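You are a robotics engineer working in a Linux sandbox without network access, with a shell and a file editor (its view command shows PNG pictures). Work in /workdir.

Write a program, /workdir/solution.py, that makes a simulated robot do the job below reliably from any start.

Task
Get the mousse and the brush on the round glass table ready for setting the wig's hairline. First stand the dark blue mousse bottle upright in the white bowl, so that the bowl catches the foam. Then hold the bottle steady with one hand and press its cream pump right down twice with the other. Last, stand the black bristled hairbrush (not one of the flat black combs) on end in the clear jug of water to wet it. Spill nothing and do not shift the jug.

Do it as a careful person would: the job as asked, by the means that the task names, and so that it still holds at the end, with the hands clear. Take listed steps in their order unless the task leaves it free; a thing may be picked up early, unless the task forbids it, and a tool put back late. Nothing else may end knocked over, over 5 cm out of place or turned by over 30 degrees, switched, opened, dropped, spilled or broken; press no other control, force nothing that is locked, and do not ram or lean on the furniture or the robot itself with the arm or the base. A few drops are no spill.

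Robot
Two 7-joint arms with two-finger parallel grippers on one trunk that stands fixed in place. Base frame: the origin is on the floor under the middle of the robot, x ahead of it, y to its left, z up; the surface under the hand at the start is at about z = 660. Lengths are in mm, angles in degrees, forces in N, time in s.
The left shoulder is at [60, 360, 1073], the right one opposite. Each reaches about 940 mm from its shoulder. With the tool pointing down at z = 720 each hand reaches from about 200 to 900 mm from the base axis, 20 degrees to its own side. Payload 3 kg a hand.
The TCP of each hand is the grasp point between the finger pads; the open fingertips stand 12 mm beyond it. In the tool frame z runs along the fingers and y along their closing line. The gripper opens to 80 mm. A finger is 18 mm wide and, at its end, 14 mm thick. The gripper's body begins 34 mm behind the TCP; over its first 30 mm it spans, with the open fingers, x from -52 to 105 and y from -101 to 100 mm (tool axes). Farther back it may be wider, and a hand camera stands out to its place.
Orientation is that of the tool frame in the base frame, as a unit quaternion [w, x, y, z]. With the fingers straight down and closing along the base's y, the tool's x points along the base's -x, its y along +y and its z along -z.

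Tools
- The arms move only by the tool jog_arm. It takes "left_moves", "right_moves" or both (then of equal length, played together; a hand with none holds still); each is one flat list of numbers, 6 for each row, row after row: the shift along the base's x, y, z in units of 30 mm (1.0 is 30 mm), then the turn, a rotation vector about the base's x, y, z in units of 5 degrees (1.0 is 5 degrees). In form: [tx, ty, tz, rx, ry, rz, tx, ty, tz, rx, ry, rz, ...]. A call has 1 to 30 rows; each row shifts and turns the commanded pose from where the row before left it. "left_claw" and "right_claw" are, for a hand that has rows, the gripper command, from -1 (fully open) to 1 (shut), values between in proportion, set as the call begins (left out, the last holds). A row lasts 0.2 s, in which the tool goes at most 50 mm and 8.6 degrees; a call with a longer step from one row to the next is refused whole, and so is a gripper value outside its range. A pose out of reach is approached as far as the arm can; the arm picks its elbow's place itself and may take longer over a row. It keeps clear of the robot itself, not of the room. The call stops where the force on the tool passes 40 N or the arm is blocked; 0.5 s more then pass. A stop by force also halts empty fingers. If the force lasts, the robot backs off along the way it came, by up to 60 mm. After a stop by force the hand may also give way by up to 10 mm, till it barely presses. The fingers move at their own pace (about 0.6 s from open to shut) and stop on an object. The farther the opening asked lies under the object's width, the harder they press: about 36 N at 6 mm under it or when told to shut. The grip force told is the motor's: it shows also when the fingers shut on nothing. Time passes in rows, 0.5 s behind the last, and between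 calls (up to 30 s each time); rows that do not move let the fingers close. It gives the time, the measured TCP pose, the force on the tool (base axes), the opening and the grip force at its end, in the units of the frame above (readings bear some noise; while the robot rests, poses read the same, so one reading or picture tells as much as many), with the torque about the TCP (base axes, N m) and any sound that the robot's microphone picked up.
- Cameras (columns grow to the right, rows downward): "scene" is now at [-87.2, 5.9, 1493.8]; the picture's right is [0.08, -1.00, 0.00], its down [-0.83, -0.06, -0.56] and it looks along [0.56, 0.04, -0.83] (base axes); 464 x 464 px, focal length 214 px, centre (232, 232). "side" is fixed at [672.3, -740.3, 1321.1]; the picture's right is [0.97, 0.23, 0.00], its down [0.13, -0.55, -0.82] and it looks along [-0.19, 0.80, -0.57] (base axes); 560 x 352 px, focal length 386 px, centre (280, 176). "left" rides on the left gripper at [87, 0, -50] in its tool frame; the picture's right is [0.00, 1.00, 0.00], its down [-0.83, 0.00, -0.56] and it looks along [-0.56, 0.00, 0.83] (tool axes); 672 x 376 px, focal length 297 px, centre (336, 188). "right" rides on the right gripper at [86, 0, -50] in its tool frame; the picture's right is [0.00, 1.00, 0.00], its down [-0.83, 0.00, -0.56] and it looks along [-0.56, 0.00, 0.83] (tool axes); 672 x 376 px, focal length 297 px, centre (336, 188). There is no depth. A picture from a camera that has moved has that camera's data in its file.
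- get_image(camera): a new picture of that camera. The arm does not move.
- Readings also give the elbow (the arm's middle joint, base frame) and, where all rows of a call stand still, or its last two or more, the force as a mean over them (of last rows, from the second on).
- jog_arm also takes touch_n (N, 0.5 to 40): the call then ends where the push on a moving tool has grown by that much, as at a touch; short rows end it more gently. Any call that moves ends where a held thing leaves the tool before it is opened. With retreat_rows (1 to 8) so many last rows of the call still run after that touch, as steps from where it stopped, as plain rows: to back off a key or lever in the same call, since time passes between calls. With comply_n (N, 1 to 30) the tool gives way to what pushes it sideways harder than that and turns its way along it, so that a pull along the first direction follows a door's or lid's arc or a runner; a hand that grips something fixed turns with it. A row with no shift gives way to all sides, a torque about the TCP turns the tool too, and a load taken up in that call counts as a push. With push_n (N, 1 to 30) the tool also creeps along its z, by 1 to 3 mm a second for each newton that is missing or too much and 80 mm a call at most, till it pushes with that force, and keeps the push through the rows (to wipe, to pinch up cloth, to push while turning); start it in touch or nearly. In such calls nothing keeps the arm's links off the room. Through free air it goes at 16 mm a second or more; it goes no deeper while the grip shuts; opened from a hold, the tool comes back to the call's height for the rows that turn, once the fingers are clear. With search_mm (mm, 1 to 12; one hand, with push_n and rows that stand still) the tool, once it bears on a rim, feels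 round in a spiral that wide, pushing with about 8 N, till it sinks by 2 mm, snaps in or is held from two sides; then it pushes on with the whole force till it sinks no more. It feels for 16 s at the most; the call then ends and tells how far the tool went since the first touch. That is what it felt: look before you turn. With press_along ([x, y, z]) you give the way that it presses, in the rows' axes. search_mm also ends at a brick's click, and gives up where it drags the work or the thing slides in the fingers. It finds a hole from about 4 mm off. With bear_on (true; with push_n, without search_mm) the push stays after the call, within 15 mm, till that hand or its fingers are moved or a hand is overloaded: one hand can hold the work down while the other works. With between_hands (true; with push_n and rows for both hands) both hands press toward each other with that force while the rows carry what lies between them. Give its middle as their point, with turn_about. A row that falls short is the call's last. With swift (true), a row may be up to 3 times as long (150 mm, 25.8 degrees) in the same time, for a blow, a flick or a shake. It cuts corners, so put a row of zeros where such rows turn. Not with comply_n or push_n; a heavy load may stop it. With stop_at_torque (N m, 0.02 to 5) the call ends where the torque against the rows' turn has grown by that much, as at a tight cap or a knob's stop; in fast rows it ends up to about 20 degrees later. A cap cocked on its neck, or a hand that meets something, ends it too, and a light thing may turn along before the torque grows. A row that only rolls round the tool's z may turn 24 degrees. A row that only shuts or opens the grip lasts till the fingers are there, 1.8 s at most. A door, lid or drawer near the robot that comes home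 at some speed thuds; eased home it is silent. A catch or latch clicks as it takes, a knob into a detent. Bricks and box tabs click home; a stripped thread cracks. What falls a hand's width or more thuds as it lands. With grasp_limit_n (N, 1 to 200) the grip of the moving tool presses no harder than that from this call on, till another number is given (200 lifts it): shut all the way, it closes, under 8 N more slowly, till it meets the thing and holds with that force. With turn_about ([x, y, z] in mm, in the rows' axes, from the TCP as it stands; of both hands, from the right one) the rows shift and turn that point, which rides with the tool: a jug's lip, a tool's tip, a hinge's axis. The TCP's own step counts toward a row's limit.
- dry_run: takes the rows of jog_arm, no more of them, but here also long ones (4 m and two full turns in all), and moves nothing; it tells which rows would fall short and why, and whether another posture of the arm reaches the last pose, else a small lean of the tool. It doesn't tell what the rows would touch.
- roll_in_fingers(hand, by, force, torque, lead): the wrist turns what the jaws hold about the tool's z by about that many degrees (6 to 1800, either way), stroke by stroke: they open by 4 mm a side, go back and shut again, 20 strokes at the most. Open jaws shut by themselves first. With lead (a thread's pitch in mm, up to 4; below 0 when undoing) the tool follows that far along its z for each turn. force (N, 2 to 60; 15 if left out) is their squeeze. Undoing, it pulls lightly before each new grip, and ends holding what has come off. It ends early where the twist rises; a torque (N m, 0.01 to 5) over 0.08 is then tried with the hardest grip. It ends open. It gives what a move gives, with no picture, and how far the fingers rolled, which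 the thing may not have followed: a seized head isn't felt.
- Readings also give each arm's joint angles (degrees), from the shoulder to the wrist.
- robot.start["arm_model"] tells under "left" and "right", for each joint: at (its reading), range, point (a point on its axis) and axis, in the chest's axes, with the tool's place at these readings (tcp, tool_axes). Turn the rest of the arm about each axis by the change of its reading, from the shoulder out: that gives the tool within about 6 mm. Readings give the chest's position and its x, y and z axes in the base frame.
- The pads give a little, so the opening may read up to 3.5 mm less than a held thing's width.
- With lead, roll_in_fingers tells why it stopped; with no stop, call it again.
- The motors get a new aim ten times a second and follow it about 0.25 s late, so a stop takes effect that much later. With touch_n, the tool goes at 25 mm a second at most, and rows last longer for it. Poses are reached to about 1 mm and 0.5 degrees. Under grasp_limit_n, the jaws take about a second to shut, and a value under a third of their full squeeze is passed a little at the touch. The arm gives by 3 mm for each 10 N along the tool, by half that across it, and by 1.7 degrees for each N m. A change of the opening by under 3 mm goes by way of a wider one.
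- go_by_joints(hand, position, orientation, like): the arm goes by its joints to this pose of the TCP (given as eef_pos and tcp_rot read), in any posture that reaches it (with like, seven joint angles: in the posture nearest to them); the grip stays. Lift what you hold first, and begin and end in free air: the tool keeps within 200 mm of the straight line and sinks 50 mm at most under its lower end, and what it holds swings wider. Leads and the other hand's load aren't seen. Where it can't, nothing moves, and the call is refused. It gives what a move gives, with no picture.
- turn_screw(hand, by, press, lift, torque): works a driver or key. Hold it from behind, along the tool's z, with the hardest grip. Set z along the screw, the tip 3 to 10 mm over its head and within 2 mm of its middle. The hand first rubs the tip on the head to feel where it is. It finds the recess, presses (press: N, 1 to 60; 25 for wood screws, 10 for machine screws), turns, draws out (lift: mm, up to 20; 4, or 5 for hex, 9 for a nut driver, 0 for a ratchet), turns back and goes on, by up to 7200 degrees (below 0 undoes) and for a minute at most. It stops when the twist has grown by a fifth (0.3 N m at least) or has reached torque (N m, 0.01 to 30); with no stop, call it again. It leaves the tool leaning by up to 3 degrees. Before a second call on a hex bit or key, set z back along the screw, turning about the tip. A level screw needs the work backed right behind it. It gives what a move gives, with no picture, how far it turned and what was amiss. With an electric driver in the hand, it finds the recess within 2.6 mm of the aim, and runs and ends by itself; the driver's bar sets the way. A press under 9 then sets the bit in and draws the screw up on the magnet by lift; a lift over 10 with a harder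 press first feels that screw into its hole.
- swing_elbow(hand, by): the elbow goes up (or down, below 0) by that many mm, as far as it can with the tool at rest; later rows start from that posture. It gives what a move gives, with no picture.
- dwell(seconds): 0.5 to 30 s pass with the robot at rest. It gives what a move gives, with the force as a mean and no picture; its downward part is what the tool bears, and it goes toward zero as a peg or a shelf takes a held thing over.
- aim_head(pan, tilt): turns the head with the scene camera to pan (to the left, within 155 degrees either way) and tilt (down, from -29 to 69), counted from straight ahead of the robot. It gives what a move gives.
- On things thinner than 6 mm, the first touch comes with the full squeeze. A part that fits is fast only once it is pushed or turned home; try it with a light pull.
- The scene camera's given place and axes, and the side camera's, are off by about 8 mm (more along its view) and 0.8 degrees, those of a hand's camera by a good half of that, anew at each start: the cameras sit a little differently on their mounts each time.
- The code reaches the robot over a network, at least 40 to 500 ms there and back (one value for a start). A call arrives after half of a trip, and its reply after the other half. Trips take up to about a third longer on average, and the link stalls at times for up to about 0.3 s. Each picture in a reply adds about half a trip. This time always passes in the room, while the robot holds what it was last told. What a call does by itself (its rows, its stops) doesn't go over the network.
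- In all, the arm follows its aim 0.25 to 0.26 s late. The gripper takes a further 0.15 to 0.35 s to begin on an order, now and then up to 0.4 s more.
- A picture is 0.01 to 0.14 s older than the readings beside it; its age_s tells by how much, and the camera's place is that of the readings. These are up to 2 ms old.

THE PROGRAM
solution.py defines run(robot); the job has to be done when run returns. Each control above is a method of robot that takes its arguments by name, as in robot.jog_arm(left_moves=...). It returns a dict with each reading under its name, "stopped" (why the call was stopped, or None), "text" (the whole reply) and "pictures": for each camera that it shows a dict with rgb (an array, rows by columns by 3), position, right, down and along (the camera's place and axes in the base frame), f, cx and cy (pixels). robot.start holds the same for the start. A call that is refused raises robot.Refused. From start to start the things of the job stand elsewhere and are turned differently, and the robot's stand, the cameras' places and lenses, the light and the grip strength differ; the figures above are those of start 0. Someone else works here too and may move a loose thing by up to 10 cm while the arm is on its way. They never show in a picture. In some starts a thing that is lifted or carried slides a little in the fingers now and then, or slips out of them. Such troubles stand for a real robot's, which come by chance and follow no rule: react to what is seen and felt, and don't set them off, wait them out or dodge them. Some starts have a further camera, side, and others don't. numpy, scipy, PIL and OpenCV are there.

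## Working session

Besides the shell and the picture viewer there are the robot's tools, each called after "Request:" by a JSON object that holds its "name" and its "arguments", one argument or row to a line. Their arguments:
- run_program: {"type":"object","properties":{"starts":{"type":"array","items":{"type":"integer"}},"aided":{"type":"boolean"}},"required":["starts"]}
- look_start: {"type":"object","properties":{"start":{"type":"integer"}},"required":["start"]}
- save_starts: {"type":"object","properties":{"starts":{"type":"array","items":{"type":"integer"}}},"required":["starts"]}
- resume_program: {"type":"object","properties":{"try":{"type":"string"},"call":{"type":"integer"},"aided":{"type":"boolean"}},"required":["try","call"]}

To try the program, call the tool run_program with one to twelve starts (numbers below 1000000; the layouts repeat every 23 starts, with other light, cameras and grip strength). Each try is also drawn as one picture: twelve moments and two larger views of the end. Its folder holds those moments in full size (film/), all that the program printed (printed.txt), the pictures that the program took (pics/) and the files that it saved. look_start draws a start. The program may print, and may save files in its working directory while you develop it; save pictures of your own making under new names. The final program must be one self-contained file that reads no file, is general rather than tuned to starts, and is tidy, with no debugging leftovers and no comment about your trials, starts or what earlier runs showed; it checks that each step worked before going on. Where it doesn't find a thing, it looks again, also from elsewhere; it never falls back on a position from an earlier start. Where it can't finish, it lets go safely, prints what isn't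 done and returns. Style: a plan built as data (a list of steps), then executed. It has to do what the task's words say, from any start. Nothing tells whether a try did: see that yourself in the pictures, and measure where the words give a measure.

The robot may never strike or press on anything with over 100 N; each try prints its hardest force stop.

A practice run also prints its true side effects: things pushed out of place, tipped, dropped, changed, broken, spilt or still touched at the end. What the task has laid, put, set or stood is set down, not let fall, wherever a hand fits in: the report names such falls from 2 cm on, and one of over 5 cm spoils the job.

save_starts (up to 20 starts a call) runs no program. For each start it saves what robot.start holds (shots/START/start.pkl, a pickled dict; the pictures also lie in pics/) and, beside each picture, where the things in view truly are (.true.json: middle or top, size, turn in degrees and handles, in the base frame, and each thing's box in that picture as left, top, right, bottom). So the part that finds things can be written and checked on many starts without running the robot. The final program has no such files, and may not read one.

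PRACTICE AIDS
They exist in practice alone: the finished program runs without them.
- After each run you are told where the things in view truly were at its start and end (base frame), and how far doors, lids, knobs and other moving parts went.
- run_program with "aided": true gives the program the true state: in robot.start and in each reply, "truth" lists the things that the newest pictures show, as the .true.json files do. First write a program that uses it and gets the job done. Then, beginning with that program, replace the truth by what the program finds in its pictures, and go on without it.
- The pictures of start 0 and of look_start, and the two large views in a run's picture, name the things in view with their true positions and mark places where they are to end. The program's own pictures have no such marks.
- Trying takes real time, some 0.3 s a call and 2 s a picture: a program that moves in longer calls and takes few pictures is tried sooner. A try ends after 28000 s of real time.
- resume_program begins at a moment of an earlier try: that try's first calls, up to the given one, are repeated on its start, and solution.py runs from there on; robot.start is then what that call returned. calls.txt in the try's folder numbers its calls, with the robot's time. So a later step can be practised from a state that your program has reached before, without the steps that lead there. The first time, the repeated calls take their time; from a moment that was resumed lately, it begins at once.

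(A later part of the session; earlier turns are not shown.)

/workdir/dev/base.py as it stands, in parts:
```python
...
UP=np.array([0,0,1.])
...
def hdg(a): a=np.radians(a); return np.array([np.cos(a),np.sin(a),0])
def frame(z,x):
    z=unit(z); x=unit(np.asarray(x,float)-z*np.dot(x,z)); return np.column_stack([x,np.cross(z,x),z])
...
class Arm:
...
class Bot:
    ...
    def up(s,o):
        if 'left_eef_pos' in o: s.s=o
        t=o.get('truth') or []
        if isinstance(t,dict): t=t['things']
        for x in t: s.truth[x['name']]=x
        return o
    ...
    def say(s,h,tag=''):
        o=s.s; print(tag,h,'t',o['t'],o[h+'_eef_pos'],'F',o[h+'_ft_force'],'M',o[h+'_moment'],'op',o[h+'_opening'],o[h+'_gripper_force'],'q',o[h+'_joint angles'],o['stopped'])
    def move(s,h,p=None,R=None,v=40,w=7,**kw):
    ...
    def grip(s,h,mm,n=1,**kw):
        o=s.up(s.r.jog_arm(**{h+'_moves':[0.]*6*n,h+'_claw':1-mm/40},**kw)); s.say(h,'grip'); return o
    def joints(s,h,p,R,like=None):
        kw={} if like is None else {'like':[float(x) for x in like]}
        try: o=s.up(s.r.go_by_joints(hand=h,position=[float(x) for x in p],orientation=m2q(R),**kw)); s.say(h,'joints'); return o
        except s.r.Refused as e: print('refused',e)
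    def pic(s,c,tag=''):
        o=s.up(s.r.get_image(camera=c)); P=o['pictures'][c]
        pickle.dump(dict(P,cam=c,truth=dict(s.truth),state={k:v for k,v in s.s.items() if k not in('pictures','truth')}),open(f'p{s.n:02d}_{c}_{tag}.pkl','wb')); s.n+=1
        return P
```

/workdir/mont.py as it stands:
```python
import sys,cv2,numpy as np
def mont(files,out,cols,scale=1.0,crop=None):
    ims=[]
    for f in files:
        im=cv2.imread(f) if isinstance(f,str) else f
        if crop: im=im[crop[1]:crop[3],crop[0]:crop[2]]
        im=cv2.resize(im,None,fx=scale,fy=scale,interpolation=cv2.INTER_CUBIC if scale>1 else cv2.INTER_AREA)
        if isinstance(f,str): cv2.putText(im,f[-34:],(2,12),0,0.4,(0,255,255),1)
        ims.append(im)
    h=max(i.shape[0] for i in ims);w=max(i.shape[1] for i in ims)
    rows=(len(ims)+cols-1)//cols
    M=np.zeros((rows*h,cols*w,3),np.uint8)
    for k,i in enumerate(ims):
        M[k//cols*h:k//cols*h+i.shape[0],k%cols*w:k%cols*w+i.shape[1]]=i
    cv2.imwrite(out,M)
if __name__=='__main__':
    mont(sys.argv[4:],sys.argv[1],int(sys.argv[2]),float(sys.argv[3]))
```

View /workdir/v/a.png

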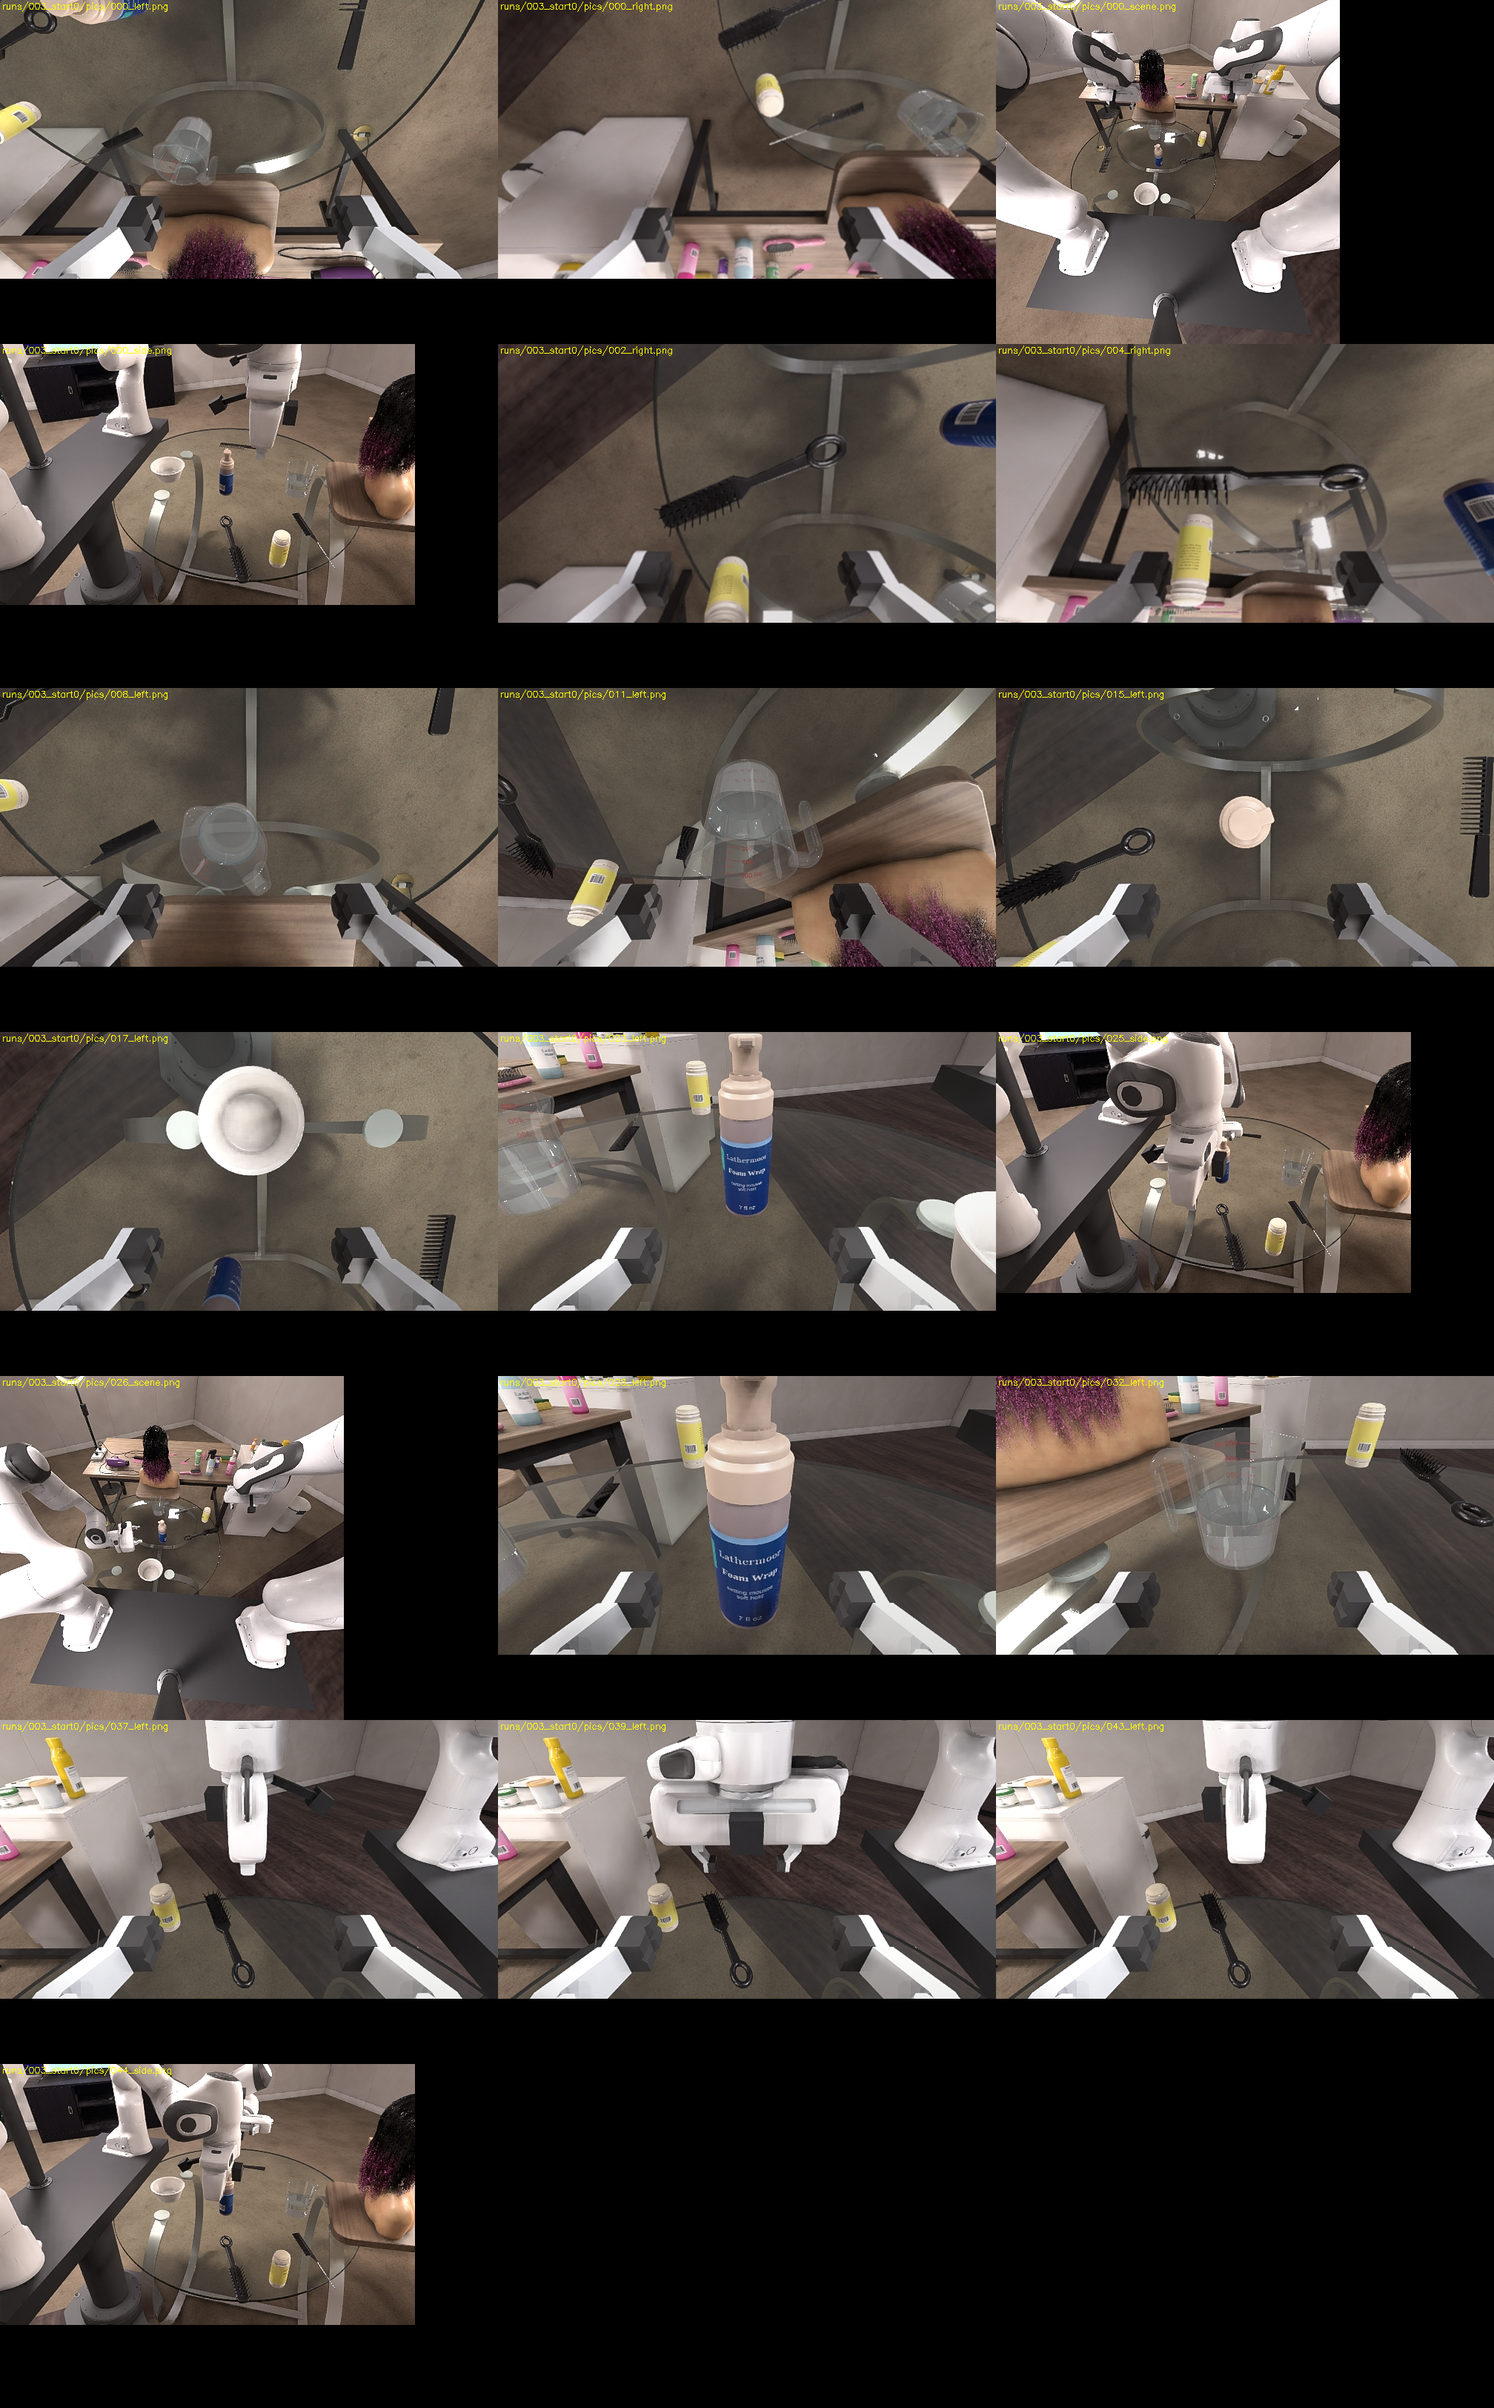

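```bash
cd /workdir; cat > dev/viz.py <<'E'
import pickle,glob,numpy as np,cv2,sys
sys.path.insert(0,'/workdir')
from mont import mont
def proj(P,X):
    d=np.asarray(X,float)-P['position']; z=d@P['along']
    return np.stack([P['cx']+P['f']*(d@P['right'])/z,P['cy']+P['f']*(d@P['down'])/z],-1)
def plane(P,o,a,b,ar,br,s=3,grid=10,gain=1):
    A=np.arange(ar[0],ar[1],1/s);B=np.arange(br[1],br[0],-1/s)
    X=np.array(o,float)+A[None,:,None]*np.array(a,float)+B[:,None,None]*np.array(b,float)
    uv=proj(P,X).astype(np.float32)-.5
    im=cv2.remap(np.ascontiguousarray(P['rgb'][...,::-1]),uv[...,0],uv[...,1],cv2.INTER_CUBIC)
    im=np.clip(im*float(gain),0,255).astype(np.uint8)
    if grid:
        g=im.copy()
        for x in range(int(np.ceil(ar[0]/grid))*grid,int(ar[1]),grid):
            cv2.line(g,(int((x-ar[0])*s),0),(int((x-ar[0])*s),9999),(0,255,0) if x%50 else (0,0,255),1)
            if x%50==0: cv2.putText(im,str(x),(int((x-ar[0])*s),12),0,.4,(0,255,255))
        for y in range(int(np.ceil(br[0]/grid))*grid,int(br[1]),grid):
            cv2.line(g,(0,int((br[1]-y)*s)),(9999,int((br[1]-y)*s)),(0,255,0) if y%50 else (0,0,255),1)
            if y%50==0: cv2.putText(im,str(y),(0,int((br[1]-y)*s)),0,.4,(0,255,255))
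        im=cv2.addWeighted(im,.8,g,.2,0)
    return im
def side(P,c,ar,br,**k):
    d=np.r_[np.array(c[:2])-P['position'][:2],0];d/=np.linalg.norm(d)
    return plane(P,[c[0],c[1],0],np.cross(d,[0,0,1]),[0,0,1],ar,br,**k)
def L(pat): return pickle.load(open(sorted(glob.glob(pat))[0],'rb'))
E
python3 -c "
import sys;sys.path.insert(0,'dev')
from viz import *
from base import hdg
r='runs/003_start0/'
mont([side(L(r+'p06*'),[529,98],(-50,50),(645,850),s=3.5),side(L(r+'p10*'),[780,155],(-100,80),(645,800),s=3.5,gain=1.5),side(L(r+'p03*'),[780,155],(-80,100),(645,800),s=3.5,gain=1.5),
plane(L(r+'p04*'),[529,98,833],[0,-1,0],[1,0,0],(-50,50),(-50,50),s=5),plane(L(r+'p02*'),[780,155,775],hdg(39),hdg(129),(-80,100),(-80,80),s=3.5,gain=2),plane(L(r+'p05*'),[291,139,717],[0,-1,0],[1,0,0],(-90,90),(-90,90),s=3.5)],'v/a.png',3)
mont([plane(L(r+'p11*'),[551.2,-121.2,899.9],[-1,0,0],[0,0,1],(-120,140),(-30,200),s=3),plane(L(r+'p12*'),[549.9,-78.9,900.1],[-1,0,0],[0,0,1],(-140,140),(-30,200),s=3),
plane(L(r+'p00*'),[599,-151,668],hdg(-67),hdg(23),(-140,140),(-50,50),s=3,gain=2.5),plane(L(r+'p01*'),[599,-151,0],hdg(-67),[0,0,1],(-140,140),(630,730),s=3,gain=2.5)],'v/b.png',2)
im=cv2.imread('v/b.png');cv2.imwrite('v/b.png',im[:1000])
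"
```

```text
(no output)
```

View /workdir/v/a.png

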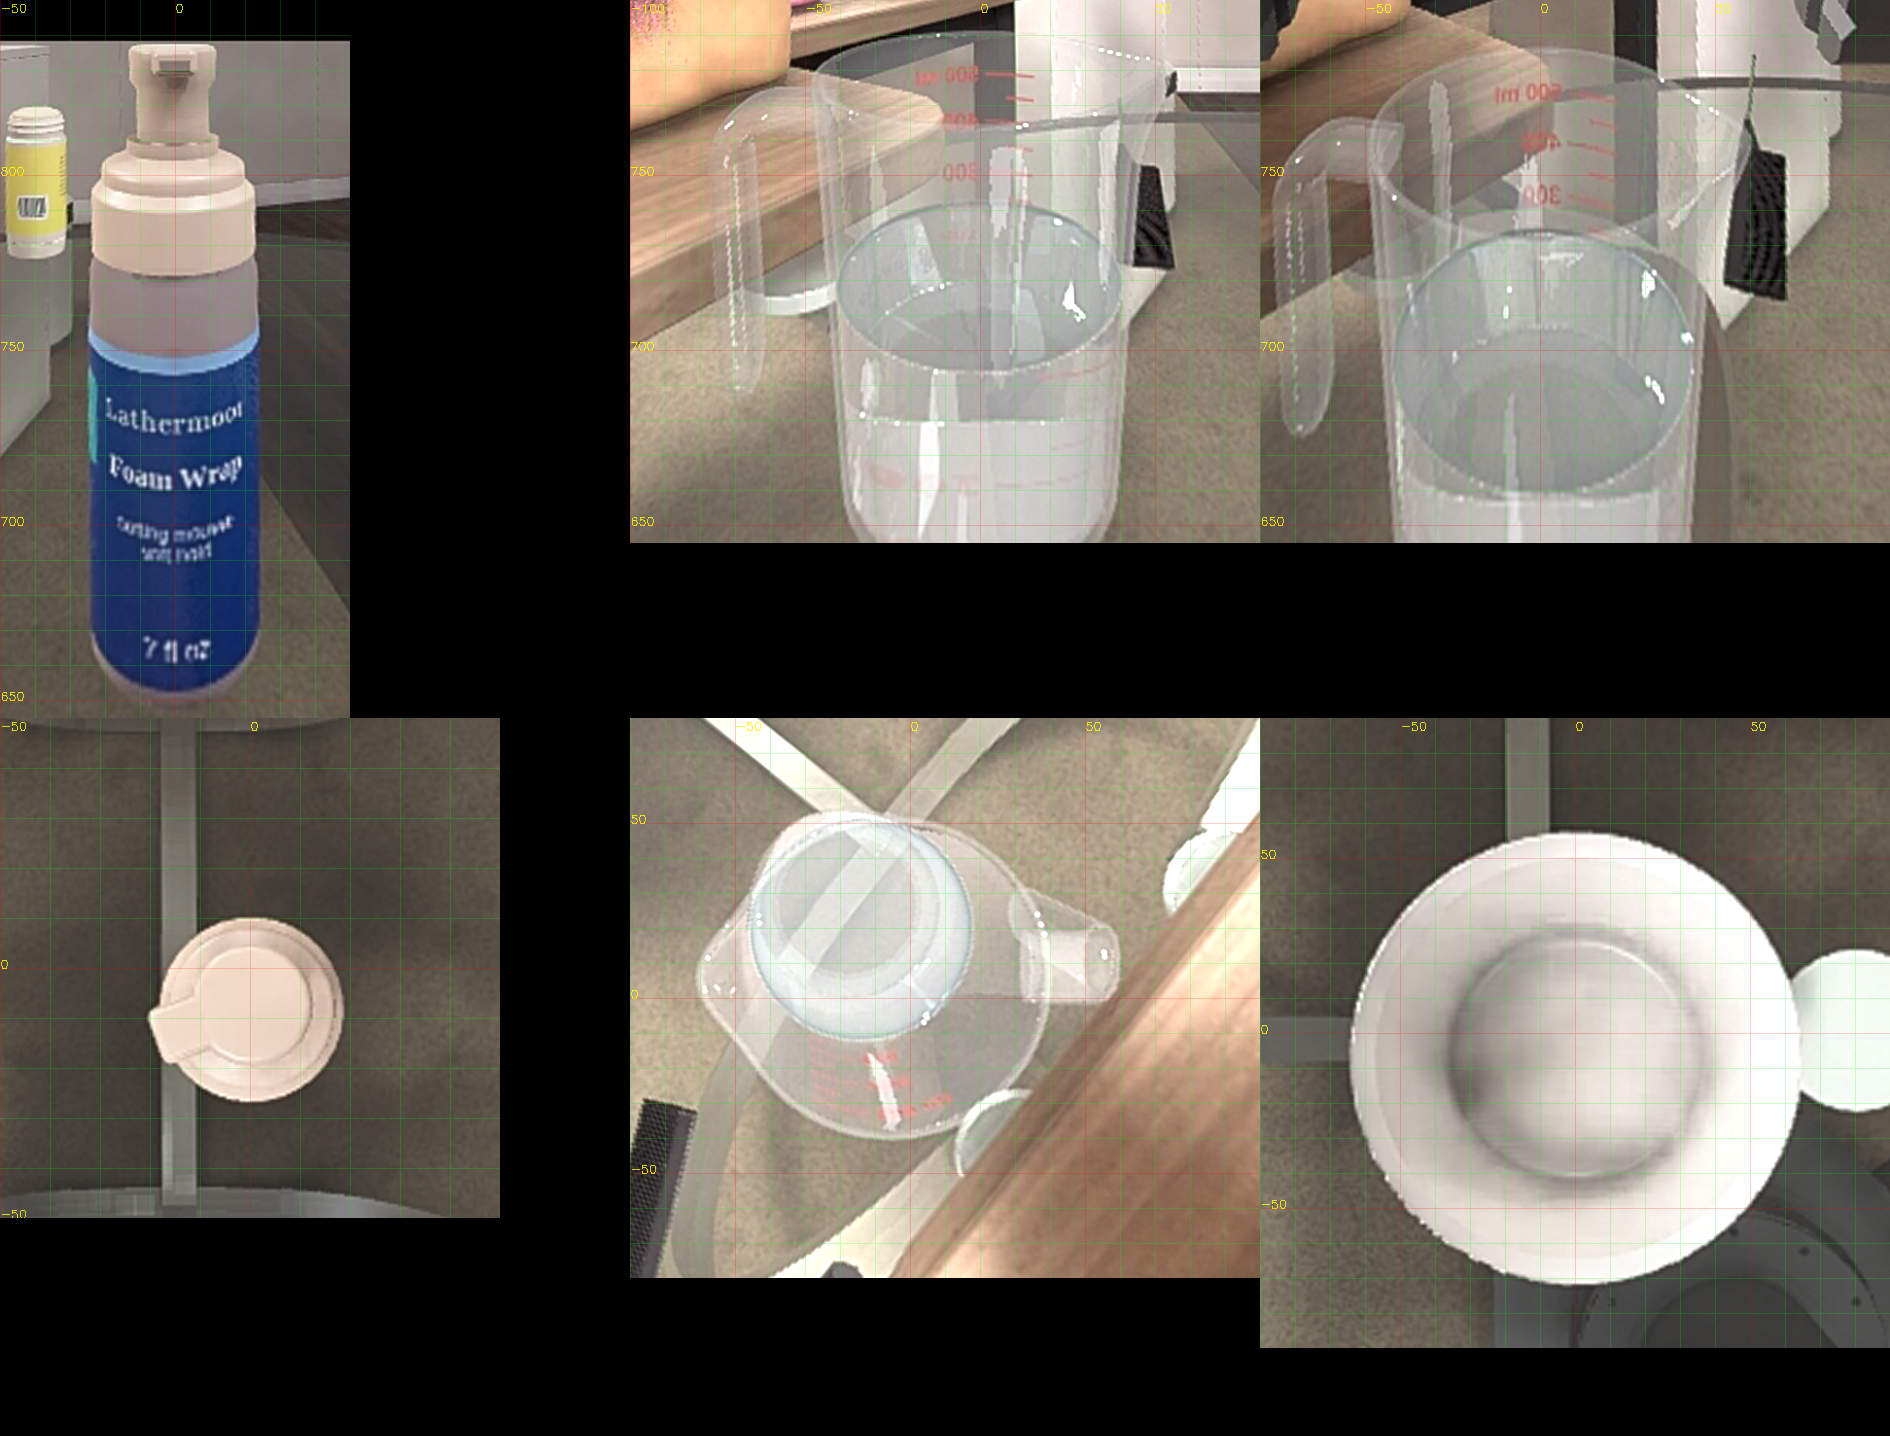

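View /workdir/v/b.png

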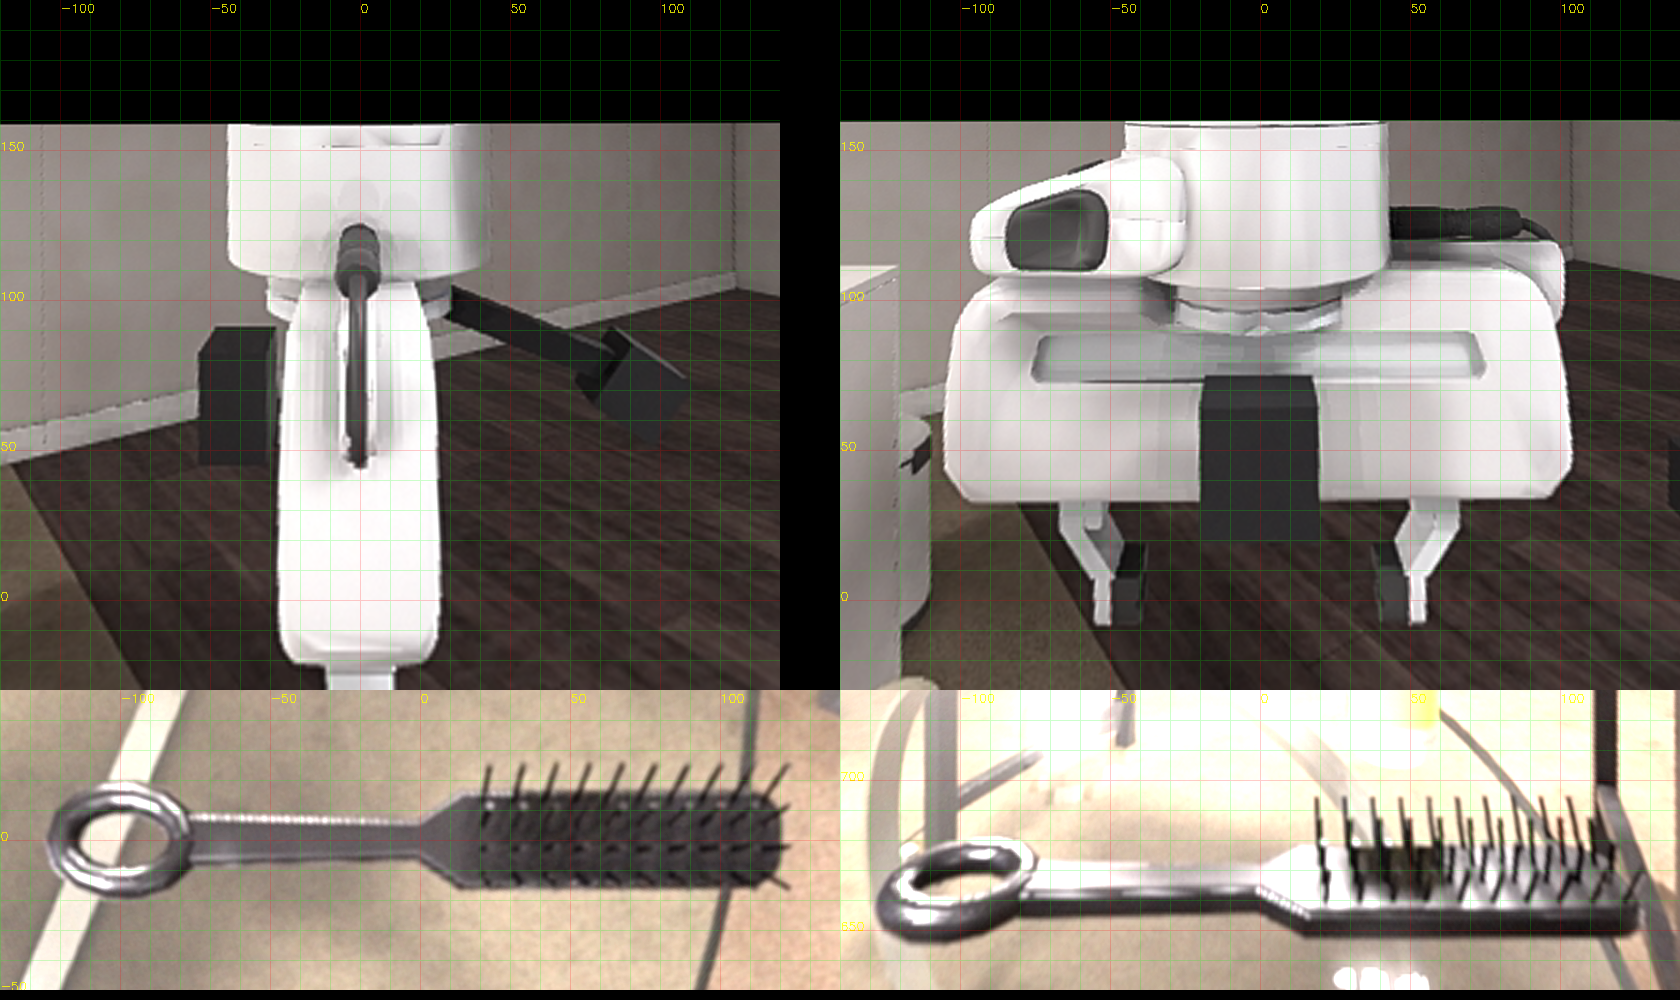

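```bash
cd /workdir; cat > dev/reach.py <<'E'
import sys;sys.path.insert(0,'/workdir/dev')
from base import *
from viz import *
st=pickle.load(open('shots/0/start.pkl','rb'))
def rod(ax,a):
    K=np.cross(np.eye(3),ax); return np.eye(3)+np.sin(a)[:,None,None]*K+(1-np.cos(a))[:,None,None]*(K@K)
def fk(s,q):
    n=len(q);R=np.tile(np.eye(3),(n,1,1));t=np.zeros((n,3));P=[];A=[]
    for i in range(7):
        P.append(R@s.pt[i]+t);A.append(R@s.ax[i]);r=rod(s.ax[i],np.radians(q[:,i]-s.at[i]))
        R=R@r; t=P[-1]-R@s.pt[i]
    return R@s.tcp+t,R@s.R,np.stack(P,1),np.stack(A,1)
def ik(s,p,R,q,n=80):
    q=q.copy();mid=s.rng.mean(1);half=np.diff(s.rng)[:,0]/2
    for k in range(n):
        t,M,P,A=fk(s,q); e=np.c_[(p-t)/300,Rot.from_matrix(R@M.transpose(0,2,1)).as_rotvec()]
        J=np.concatenate([np.cross(A,t[:,None]-P)/300,A],2).transpose(0,2,1)
        u=(q-mid)/half; g=-(0.05*u+0.3*u**7)*(k<n-8)
        dq=g+(J.transpose(0,2,1)@np.linalg.solve(J@J.transpose(0,2,1)+1e-3*np.eye(6),e[...,None]-J@g[...,None]))[...,0]
        dq*=np.minimum(1,.3/np.abs(dq).max(1))[:,None]
        q=np.clip(q+np.degrees(dq),s.rng[:,0]+1,s.rng[:,1]-1)
    return q,np.abs(e).max(1)<5e-3,P
if __name__=='__main__':
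  P=st['pictures']['scene']
  for uv in [(240,296),(100,285),(41,414)]:
    d=P['along']+P['right']*(uv[0]-232)/P['f']+P['down']*(uv[1]-232)/P['f']; print(P['position']+d*(740-P['position'][2])/d[2])
  hs=np.arange(-180,180,20)
  print(' '*22,' '.join('%4d'%h for h in hs))
  for h in ['left','right']:
    a=Arm(st,h)
    for xy in [(290,150),(337,216),(298,-74),(426,-132),(400,50),(530,100),(620,252),(740,66),(480,-83)]:
        R=np.array([frame(hdg(x)*np.cos(.26)-UP*np.sin(.26),UP) for x in hs]);p=np.tile([*xy,765.],(len(hs),1))
        best=np.zeros(len(hs));
        for seed in [[0,20,0,130,0,30,0],[-30,40,20,130,90,70,0],[30,40,-20,130,-90,70,0],[0,20,0,130,0,-20,-170],[0,40,0,100,0,130,0],[0,40,0,130,160,50,0],[0,40,0,130,-160,50,0]]:
            q,ok,PP=ik(a,p,R,np.tile(np.array(seed,float),(len(hs),1)))
            m=np.minimum(q-a.rng[:,0],a.rng[:,1]-q).min(1)*ok*(PP[:,3,2]>1050)
            W=np.concatenate([PP[:,4:5],(p-R[:,:,2]*250)[:,None],(p-R[:,:,2]*70+R[:,:,1]*60)[:,None],(p-R[:,:,2]*70-R[:,:,1]*60)[:,None]],1)
            m*=~((W[...,0]<250)&(W[...,2]<805)).any(1)
            best=np.maximum(best,m)
        print('%-6s %-15s'%(h,xy),' '.join('%4d'%x if x>1 else '   .' for x in best))
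E
python3 dev/reach.py
```

```text
[151.1  -4.  740. ]
[151.9 506.9 740. ]
[-209.9  513.7  740. ]
                       -180 -160 -140 -120 -100  -80  -60  -40  -20    0   20   40   60   80  100  120  140  160
left   (290, 150)        51   43   35   27    .    .    .    .    .    .    .    .    .    .    .   54   53   54
left   (337, 216)        55   49   42   33   25   17   11    .    6    8   15    .   32   40   48   54   53   53
left   (298, -74)        42   48   53   44   37    .    .    .    .    .    .    .    .    .   28   26   29   35
left   (426, -132)        .   30   40   46   48   32    5    8   33   52   46   38   25    .    .    .    .    .
left   (400, 50)         41   47   52   47   38   31   24   11   22   31   40   51   51   45   40   36   34   36
left   (530, 100)         .   31   40   47   53   47   37   12    7   29   46   54   48   41   32   20    .    .
left   (620, 252)         .    .   24   36   45   51   52   33    8    8   32   52   51   44   35   23    .    .
left   (740, 66)          .    .    .    .   25   35   38   18    .   26   40   33   19    .    .    .    .    .
left   (480, -83)         .   26   37   45   49   42   13    1   25   50   48   41   31    .    .    .    .    .
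right  (290, 150)        35   23    .    .    .    .    .    .    .    .    .    .    .    .    .   51   48   43
right  (337, 216)         .    .    .    .    .    .    .    .   39   46   46    .    .   15   45   45   40   31
right  (298, -74)        52   49   47   47   49    .    .    .    .    .    .    .    .    .   23   31   40   50
right  (426, -132)       43   40   39   42   46   51   51   40   31   23   15   19   24   30   38   48   52   47
right  (400, 50)         33   22    .    .   21   32   41   48   54   45   29    7   12   36   46   52   47   41
right  (530, 100)         .    .    .    .    .    .   22   36   44   49   23    .   15   45   44   39   28    .
right  (620, 252)         .    .    .    .    .    .    .    .    .   23   28    4   18   25   19    .    .    .
right  (740, 66)          .    .    .    .    .    .    .    .   27   32   11    5   29   27    .    .    .    .
right  (480, -83)        31   25   24   29   36   43   50   52   42   34   12   11   32   40   48   52   46   39
```

```bash
cd /workdir; cat dev/base.py > solution.py; cat >> solution.py <<'E'
def sidef(h,t): return frame(hdg(h)*np.cos(np.radians(t))-UP*np.sin(np.radians(t)),UP)
def run(robot):
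    b=Bot(robot)
    T=lambda n:print('   ',{k:v for k,v in b.truth[n].items() if k!='box'})
    bot=np.array([529,98,766.]); bowl=np.array([291,139,770.])
    R=sidef(-80,12)
    b.joints('left',bot-hdg(-80)*90+UP*100,R,[-30,40,20,130,90,70,0])
    b.move('left',bot-hdg(-80)*70,R); b.move('left',bot-hdg(-80)*2,R,v=15); b.pic('left')
    b.grip('left',0); b.pic('left'); print(b.up(robot.dwell(seconds=1))['left_ft_force'])
    b.move('left',bot+UP*85,R,v=20); print(b.up(robot.dwell(seconds=1))['left_ft_force']);T('foam mousse bottle')
    R=sidef(-125,12)
    b.move('left',bowl-hdg(-125)*2+UP*80,R,v=25); b.pic('left'); b.pic('scene')
    b.move('left',bowl-hdg(-125)*2+UP*12,R,v=15)
    o=b.move('left',bowl-hdg(-125)*2-UP*8,R,v=2,touch_n=3);T('foam mousse bottle');b.pic('left')
    a=hdg(-125)
    Rp=frame(-UP*np.cos(.35)-a*np.sin(.35),a)
    top=np.array([291,139,837.])
    b.grip('right',0)
    b.joints('right',top+UP*90+a*60,Rp); b.pic('right'); b.pic('side')
    b.move('right',top+UP*30+a*10,Rp,v=15); b.pic('right'); b.pic('side')
    b.move('right',top+a*10,Rp,v=2,touch_n=3);T('foam mousse pump')
    for i in range(12):
        o=b.up(robot.jog_arm(right_moves=[0,0,-.1,0,0,0]));b.say('right');print(o['left_ft_force'],o['left_eef_pos'],b.truth['foam mousse pump']['now'],[k for k in o if k not in robot.start])
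        if o['stopped'] or o['right_ft_force'][2]>33: break
    b.pic('right'); b.pic('left'); b.pic('side')
    b.move('right',top+UP*30+a*10,Rp,v=10);T('foam mousse pump');b.pic('right'); b.pic('left')
    b.move('right',top-UP*20+a*10,Rp,v=4,touch_n=33);T('foam mousse pump')
    b.move('right',top+UP*30+a*10,Rp,v=10);T('foam mousse pump');b.pic('right'); b.pic('left')
    b.move('right',top+UP*90+a*60,Rp)
    b.grip('left',80)
    b.move('left',bowl-a*70+UP*15,R,v=15);b.pic('left');b.pic('right')
    b.move('left',bowl-a*90+UP*115,R);b.pic('left');b.pic('side')
E
```

```text
(no output)
```

Request:
{"name": "run_program", "arguments": {
  "starts": [0],
  "aided": true
}}

```text
start 0: the program ran to its end; ended at 65 s after 51 calls; force stops 1, the hardest at 41 N; side effects: none; picture: runs/004_start0/film.png
truly, at the start (base frame, mm): foam mousse bottle middle [529.0, 98.0, 733.0], turned -161.0 degrees; tint bowl top [291.0, 139.0, 664.0], turned 50.0 degrees; foam mousse pump middle [529.0, 99.0, 821.0], slid to -0.0 (shut 0.0, open 13.0); vent brush middle [599.0, -151.0, 671.0], turned -67.0 degrees; water jug middle [787.0, 161.0, 717.0], turned 39.0 degrees; yellow stick wax middle [727.0, -177.0, 760.0], slid to 8.0 (shut 0.0, open 8.0); yellow hair wax stick middle [727.0, -177.0, 718.0], turned 68.0 degrees; yellow wax stick twist base middle [727.0, -177.0, 666.0], turned to 540.0 degrees (shut 0.0, open 540.0); wide-tooth comb middle [540.0, 443.0, 663.0], turned -180.0 degrees; hair lock middle [976.0, 200.0, 873.0]; hair lock middle [984.0, 224.0, 873.0]; hair lock middle [978.0, 175.0, 873.0]; hair lock middle [1002.0, 244.0, 871.0]; hair lock middle [991.0, 152.0, 872.0]; hair lock middle [1027.0, 258.0, 874.0]
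truly, at the end (base frame, mm): foam mousse bottle middle [293.0, 142.0, 737.0], turned 154.0 degrees; tint bowl top [291.0, 140.0, 664.0], turned 50.0 degrees; foam mousse pump middle [294.0, 143.0, 825.0], slid to -0.0 (shut 0.0, open 13.0); vent brush middle [599.0, -151.0, 671.0], turned -67.0 degrees; water jug middle [787.0, 161.0, 717.0], turned 39.0 degrees; tint bowl middle [291.0, 140.0, 689.0], turned 50.0 degrees; wide-tooth comb middle [540.0, 443.0, 663.0], turned -180.0 degrees
truly, parts that move: foam mousse pump slides from 0 (shut) to 13 (open) mm: -0 at the start, -0 to 13 on the way, -0 at the end; yellow stick wax slides from 0 (shut) to 8 (open) mm: 8 at the start, 8 to 8 on the way, 8 at the end; yellow wax stick twist base turns from 0 (shut) to 540 (open) degrees: 540 at the start, 540 to 540 on the way, 540 at the end
rn about the tool's z of"]
 right t 43.8 [286.1, 131.6, 835.9] F [-1.6, -5.4, 31.7] M [-0.05, -0.01, -0.01] op 0.0 28.0 q [66.0, 21.3, -6.4, 138.4, -40.3, -0.8, 45.7] None
[1.0, 3.5, -3.5] [292.9, 141.5, 771.9] 13.0 ["right joints allow a turn about the tool's z of"]
 right t 45.0 [285.5, 132.2, 838.6] F [-1.5, -3.3, 8.6] M [-0.06, 0.02, -0.02] op 1.0 1.4 q [66.7, 20.9, -7.0, 138.7, -40.4, -0.9, 46.0] stopped in row 1 (right hand): the force on the tool passed its limit at 41 N (the readings are from after the stop); the commanded pose is now the measured one
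[0.9, 1.3, 2.7] [292.7, 142.1, 772.4] 9.2 ["right joints allow a turn about the tool's z of", 'stops so far', 'stopped in row 1 (right hand)']
move err 3.1 0.3 right t 48.1 [285.7, 129.8, 864.1] F [-0.3, -0.1, -0.3] M [0.0, 0.0, 0.02] op 0.0 0.1 q [58.6, 16.3, 2.2, 140.0, -34.8, 4.6, 39.6] None
    {'name': 'foam mousse pump', 'centre': [293.0, 143.0, 825.0], 'handles': [[292.0, 142.0, 837.0]], 'moves': 'slides', 'axis': [0.0, -0.01, -1.0], 'now': -0.0, 'shut_open': [0.0, 13.0]}
move err 22.6 1.1 right t 52.4 [285.9, 132.4, 839.5] F [-0.7, -3.0, 8.6] M [0.02, 0.04, -0.04] op 0.0 0.2 q [64.4, 20.8, -4.6, 138.5, -39.1, -0.3, 44.4] stopped in row 12 (right hand): the force on the tool changed by as much as was asked; the commanded pose now lies on the row's line, as far along as the tool got
    {'name': 'foam mousse pump', 'centre': [293.0, 145.0, 815.0], 'handles': [[293.0, 143.0, 827.0]], 'moves': 'slides', 'axis': [0.0, -0.01, -1.0], 'now': 9.9, 'shut_open': [0.0, 13.0]}
move err 4.1 0.4 right t 53.9 [285.7, 131.3, 863.0] F [0.0, 0.4, -0.2] M [0.01, 0.04, -0.02] op 0.0 0.0 q [57.9, 16.6, 3.0, 139.6, -34.2, 5.0, 39.0] None
    {'name': 'foam mousse pump', 'centre': [293.0, 144.0, 825.0], 'handles': [[293.0, 143.0, 837.0]], 'moves': 'slides', 'axis': [0.0, -0.01, -1.0], 'now': -0.0, 'shut_open': [0.0, 13.0]}
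move err 0.9 0.4 right t 56.3 [256.0, 89.7, 927.7] F [-0.2, 0.0, 0.4] M [0.02, 0.06, 0.02] op 0.0 0.1 q [52.8, -0.3, 11.8, 150.9, -19.1, 10.0, 28.1] None
grip left t 58.6 [293.3, 143.1, 772.4] F [0.8, 0.3, 0.3] M [-0.01, 0.02, 0.01] op 79.9 0.1 q [-9.8, 37.1, 18.0, 144.1, 58.0, 69.0, 5.7] None
move err 0.4 0.2 left t 60.5 [331.1, 196.7, 785.1] F [0.7, -0.7, 0.4] M [-0.01, -0.03, -0.02] op 79.9 0.0 q [-13.4, 35.2, 13.0, 140.2, 49.9, 75.5, 8.8] None
move err 1.1 0.2 left t 63.7 [343.0, 213.1, 886.0] F [0.0, 0.4, 0.8] M [-0.03, 0.0, 0.0] op 79.9 0.1 q [-16.1, 17.5, 13.0, 144.9, 48.7, 86.8, 16.6] None
```

```bash
cd /workdir; cut -c1-230 runs/004_start0/printed.txt | sed 's/\["right joints.*//' | head -36; python3 mont.py v/a.png 3 0.9 $(ls runs/004_start0/pics/*.png | grep -v 000_ | sed -n '1,3p;5,6p;8,12p;14p;16,19p')
```

```text
joints left t 3.1 [513.4, 186.9, 865.8] F [0.0, -0.1, 0.0] M [0.02, 0.0, 0.03] op 80.1 0.0 q [-17.9, 24.1, 17.2, 139.3, 91.9, 69.6, 17.7] None
move err 1.4 0.3 left t 4.5 [516.5, 167.1, 764.7] F [0.0, -0.8, 0.0] M [-0.02, 0.02, 0.02] op 80.1 0.1 q [-15.0, 42.5, 16.1, 129.8, 93.6, 66.6, 8.1] None
move err 2.4 0.1 left t 6.3 [528.1, 99.1, 768.2] F [-0.1, 0.3, -0.5] M [0.02, 0.0, 0.0] op 80.1 0.1 q [-10.1, 44.1, 20.6, 126.5, 100.7, 61.8, 8.3] None
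grip left t 8.6 [528.2, 99.3, 768.3] F [-0.2, -1.2, 0.4] M [0.01, 0.0, 0.02] op 48.2 36.8 q [-10.0, 43.9, 20.6, 126.6, 100.8, 61.4, 8.5] None
[-0.6, 0.1, 1.2]
move err 1.5 0.2 left t 12.7 [530.0, 98.8, 850.2] F [0.9, 0.3, -2.1] M [-0.01, 0.0, 0.01] op 48.2 35.9 q [-11.9, 30.3, 23.6, 133.3, 101.5, 61.9, 15.4] None
[0.1, 0.6, -1.7]
    {'name': 'foam mousse bottle', 'centre': [531.0, 98.0, 815.0], 'size': [49.0, 49.0, 146.0], 'yaw': -161.0, 'tilt': 1, 'foot_top_z': [742.0, 888.0]}
move err 2.4 0.2 left t 17.3 [289.8, 140.2, 850.3] F [-0.1, 0.0, -3.2] M [-0.01, -0.04, 0.0] op 48.2 36.1 q [-11.5, 20.9, 20.9, 151.3, 59.9, 76.0, 12.1] None
move err 2.3 0.2 left t 20.3 [294.4, 140.6, 782.2] F [-0.3, -0.3, -2.6] M [-0.02, 0.01, 0.01] op 48.2 36.2 q [-9.8, 35.2, 18.5, 144.8, 58.4, 69.6, 7.0] None
move err 10.5 0.2 left t 22.6 [292.6, 140.3, 772.5] F [0.7, 0.0, 0.6] M [0.06, -0.01, 0.03] op 48.2 36.1 q [-9.6, 37.1, 18.3, 144.2, 58.6, 68.7, 5.7] stopped in row 7 (left hand): the force on the tool changed by as much as was as
    {'name': 'foam mousse bottle', 'centre': [292.0, 139.0, 737.0], 'size': [49.0, 49.0, 146.0], 'yaw': 154.0, 'tilt': 1, 'foot_top_z': [664.0, 811.0]}
grip right t 24.7 [652.5, -213.6, 1047.8] F [-0.9, -1.0, -0.1] M [-0.02, -0.02, -0.01] op 0.0 28.1 q [9.6, 11.8, 4.6, 106.7, -1.1, 61.5, 14.6] None
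joints right t 27.3 [256.2, 89.9, 926.6] F [-1.0, 0.2, 0.1] M [0.01, 0.02, -0.02] op 0.0 28.4 q [54.2, -0.1, 10.3, 150.8, -18.5, 10.1, 27.4] None
move err 0.5 0.3 right t 30.2 [285.7, 131.0, 867.1] F [0.5, -0.4, 1.5] M [-0.03, -0.03, -0.04] op 0.0 28.1 q [57.4, 15.9, 3.7, 139.9, -33.1, 5.4, 38.4] None
move err 11.5 0.5 right t 34.6 [285.6, 131.3, 848.5] F [0.2, -1.2, 1.7] M [-0.04, -0.01, -0.02] op 0.0 27.8 q [62.1, 18.9, -1.7, 139.0, -37.8, 2.5, 42.6] stopped in row 13 (right hand): the force on the tool changed by as much as 
    {'name': 'foam mousse pump', 'centre': [293.0, 142.0, 824.0], 'handles': [[292.0, 141.0, 836.0]], 'moves': 'slides', 'axis': [0.0, -0.01, -1.0], 'now': 1.5, 'shut_open': [0.0, 13.0]}
 right t 35.6 [285.5, 131.1, 846.5] F [0.9, -0.6, 3.0] M [0.04, 0.03, 0.0] op 0.0 28.4 q [62.5, 19.2, -2.2, 138.9, -38.1, 2.2, 43.0] None
[-0.4, 0.4, -1.6] [292.8, 140.8, 772.3] 3.4 
 right t 36.7 [285.6, 130.9, 844.0] F [0.2, -1.0, 5.8] M [0.01, -0.01, 0.02] op 0.0 27.3 q [63.1, 19.6, -2.9, 138.8, -38.5, 1.8, 43.5] None
[-0.6, 0.3, -0.5] [292.8, 140.8, 772.2] 5.8 
 right t 37.7 [285.6, 131.1, 841.2] F [1.1, -0.8, 7.4] M [-0.05, -0.04, 0.02] op 0.0 27.9 q [63.7, 20.1, -3.6, 138.6, -39.0, 1.3, 44.0] None
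[-0.7, 0.7, -0.2] [292.8, 140.9, 772.2] 8.5 
 right t 38.7 [285.7, 130.7, 839.7] F [0.4, -0.5, 8.7] M [0.02, -0.03, -0.01] op 0.0 28.7 q [64.1, 20.4, -4.2, 138.6, -39.3, 1.0, 44.3] None
[0.4, -0.5, -1.0] [292.8, 140.6, 772.1] 10.0 
 right t 39.7 [285.8, 131.1, 837.2] F [0.0, -0.8, 9.7] M [-0.03, -0.02, -0.03] op 0.0 27.8 q [64.6, 20.8, -4.7, 138.4, -39.6, 0.7, 44.6] None
[0.2, 0.7, -1.8] [292.8, 140.9, 772.1] 12.2 
 right t 40.8 [285.8, 131.1, 836.4] F [-0.4, -2.1, 14.2] M [0.0, -0.04, 0.0] op 0.0 28.2 q [64.9, 21.0, -5.0, 138.4, -39.7, 0.5, 44.9] None
[0.0, 1.3, -2.7] [292.9, 141.1, 772.1] 13.0 
 right t 41.9 [286.0, 131.1, 836.1] F [-0.4, -3.1, 21.4] M [-0.04, 0.0, -0.01] op 0.0 27.4 q [64.7, 21.1, -5.0, 138.5, -39.8, -0.3, 44.9] None
[0.8, 3.3, -3.5] [292.9, 141.2, 771.9] 13.0 
 right t 42.8 [285.9, 131.4, 836.0] F [-1.3, -4.3, 26.6] M [-0.09, 0.03, 0.02] op 0.0 28.0 q [65.8, 21.2, -6.1, 138.4, -40.2, -0.6, 45.6] None
[-0.4, 3.2, -4.0] [292.8, 141.3, 771.9] 13.0 
 right t 43.8 [286.1, 131.6, 835.9] F [-1.6, -5.4, 31.7] M [-0.05, -0.01, -0.01] op 0.0 28.0 q [66.0, 21.3, -6.4, 138.4, -40.3, -0.8, 45.7] None
[1.0, 3.5, -3.5] [292.9, 141.5, 771.9] 13.0 
 right t 45.0 [285.5, 132.2, 838.6] F [-1.5, -3.3, 8.6] M [-0.06, 0.02, -0.02] op 1.0 1.4 q [66.7, 20.9, -7.0, 138.7, -40.4, -0.9, 46.0] stopped in row 1 (right hand): the force on the tool passed its limit at 41 N (the readings a
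```

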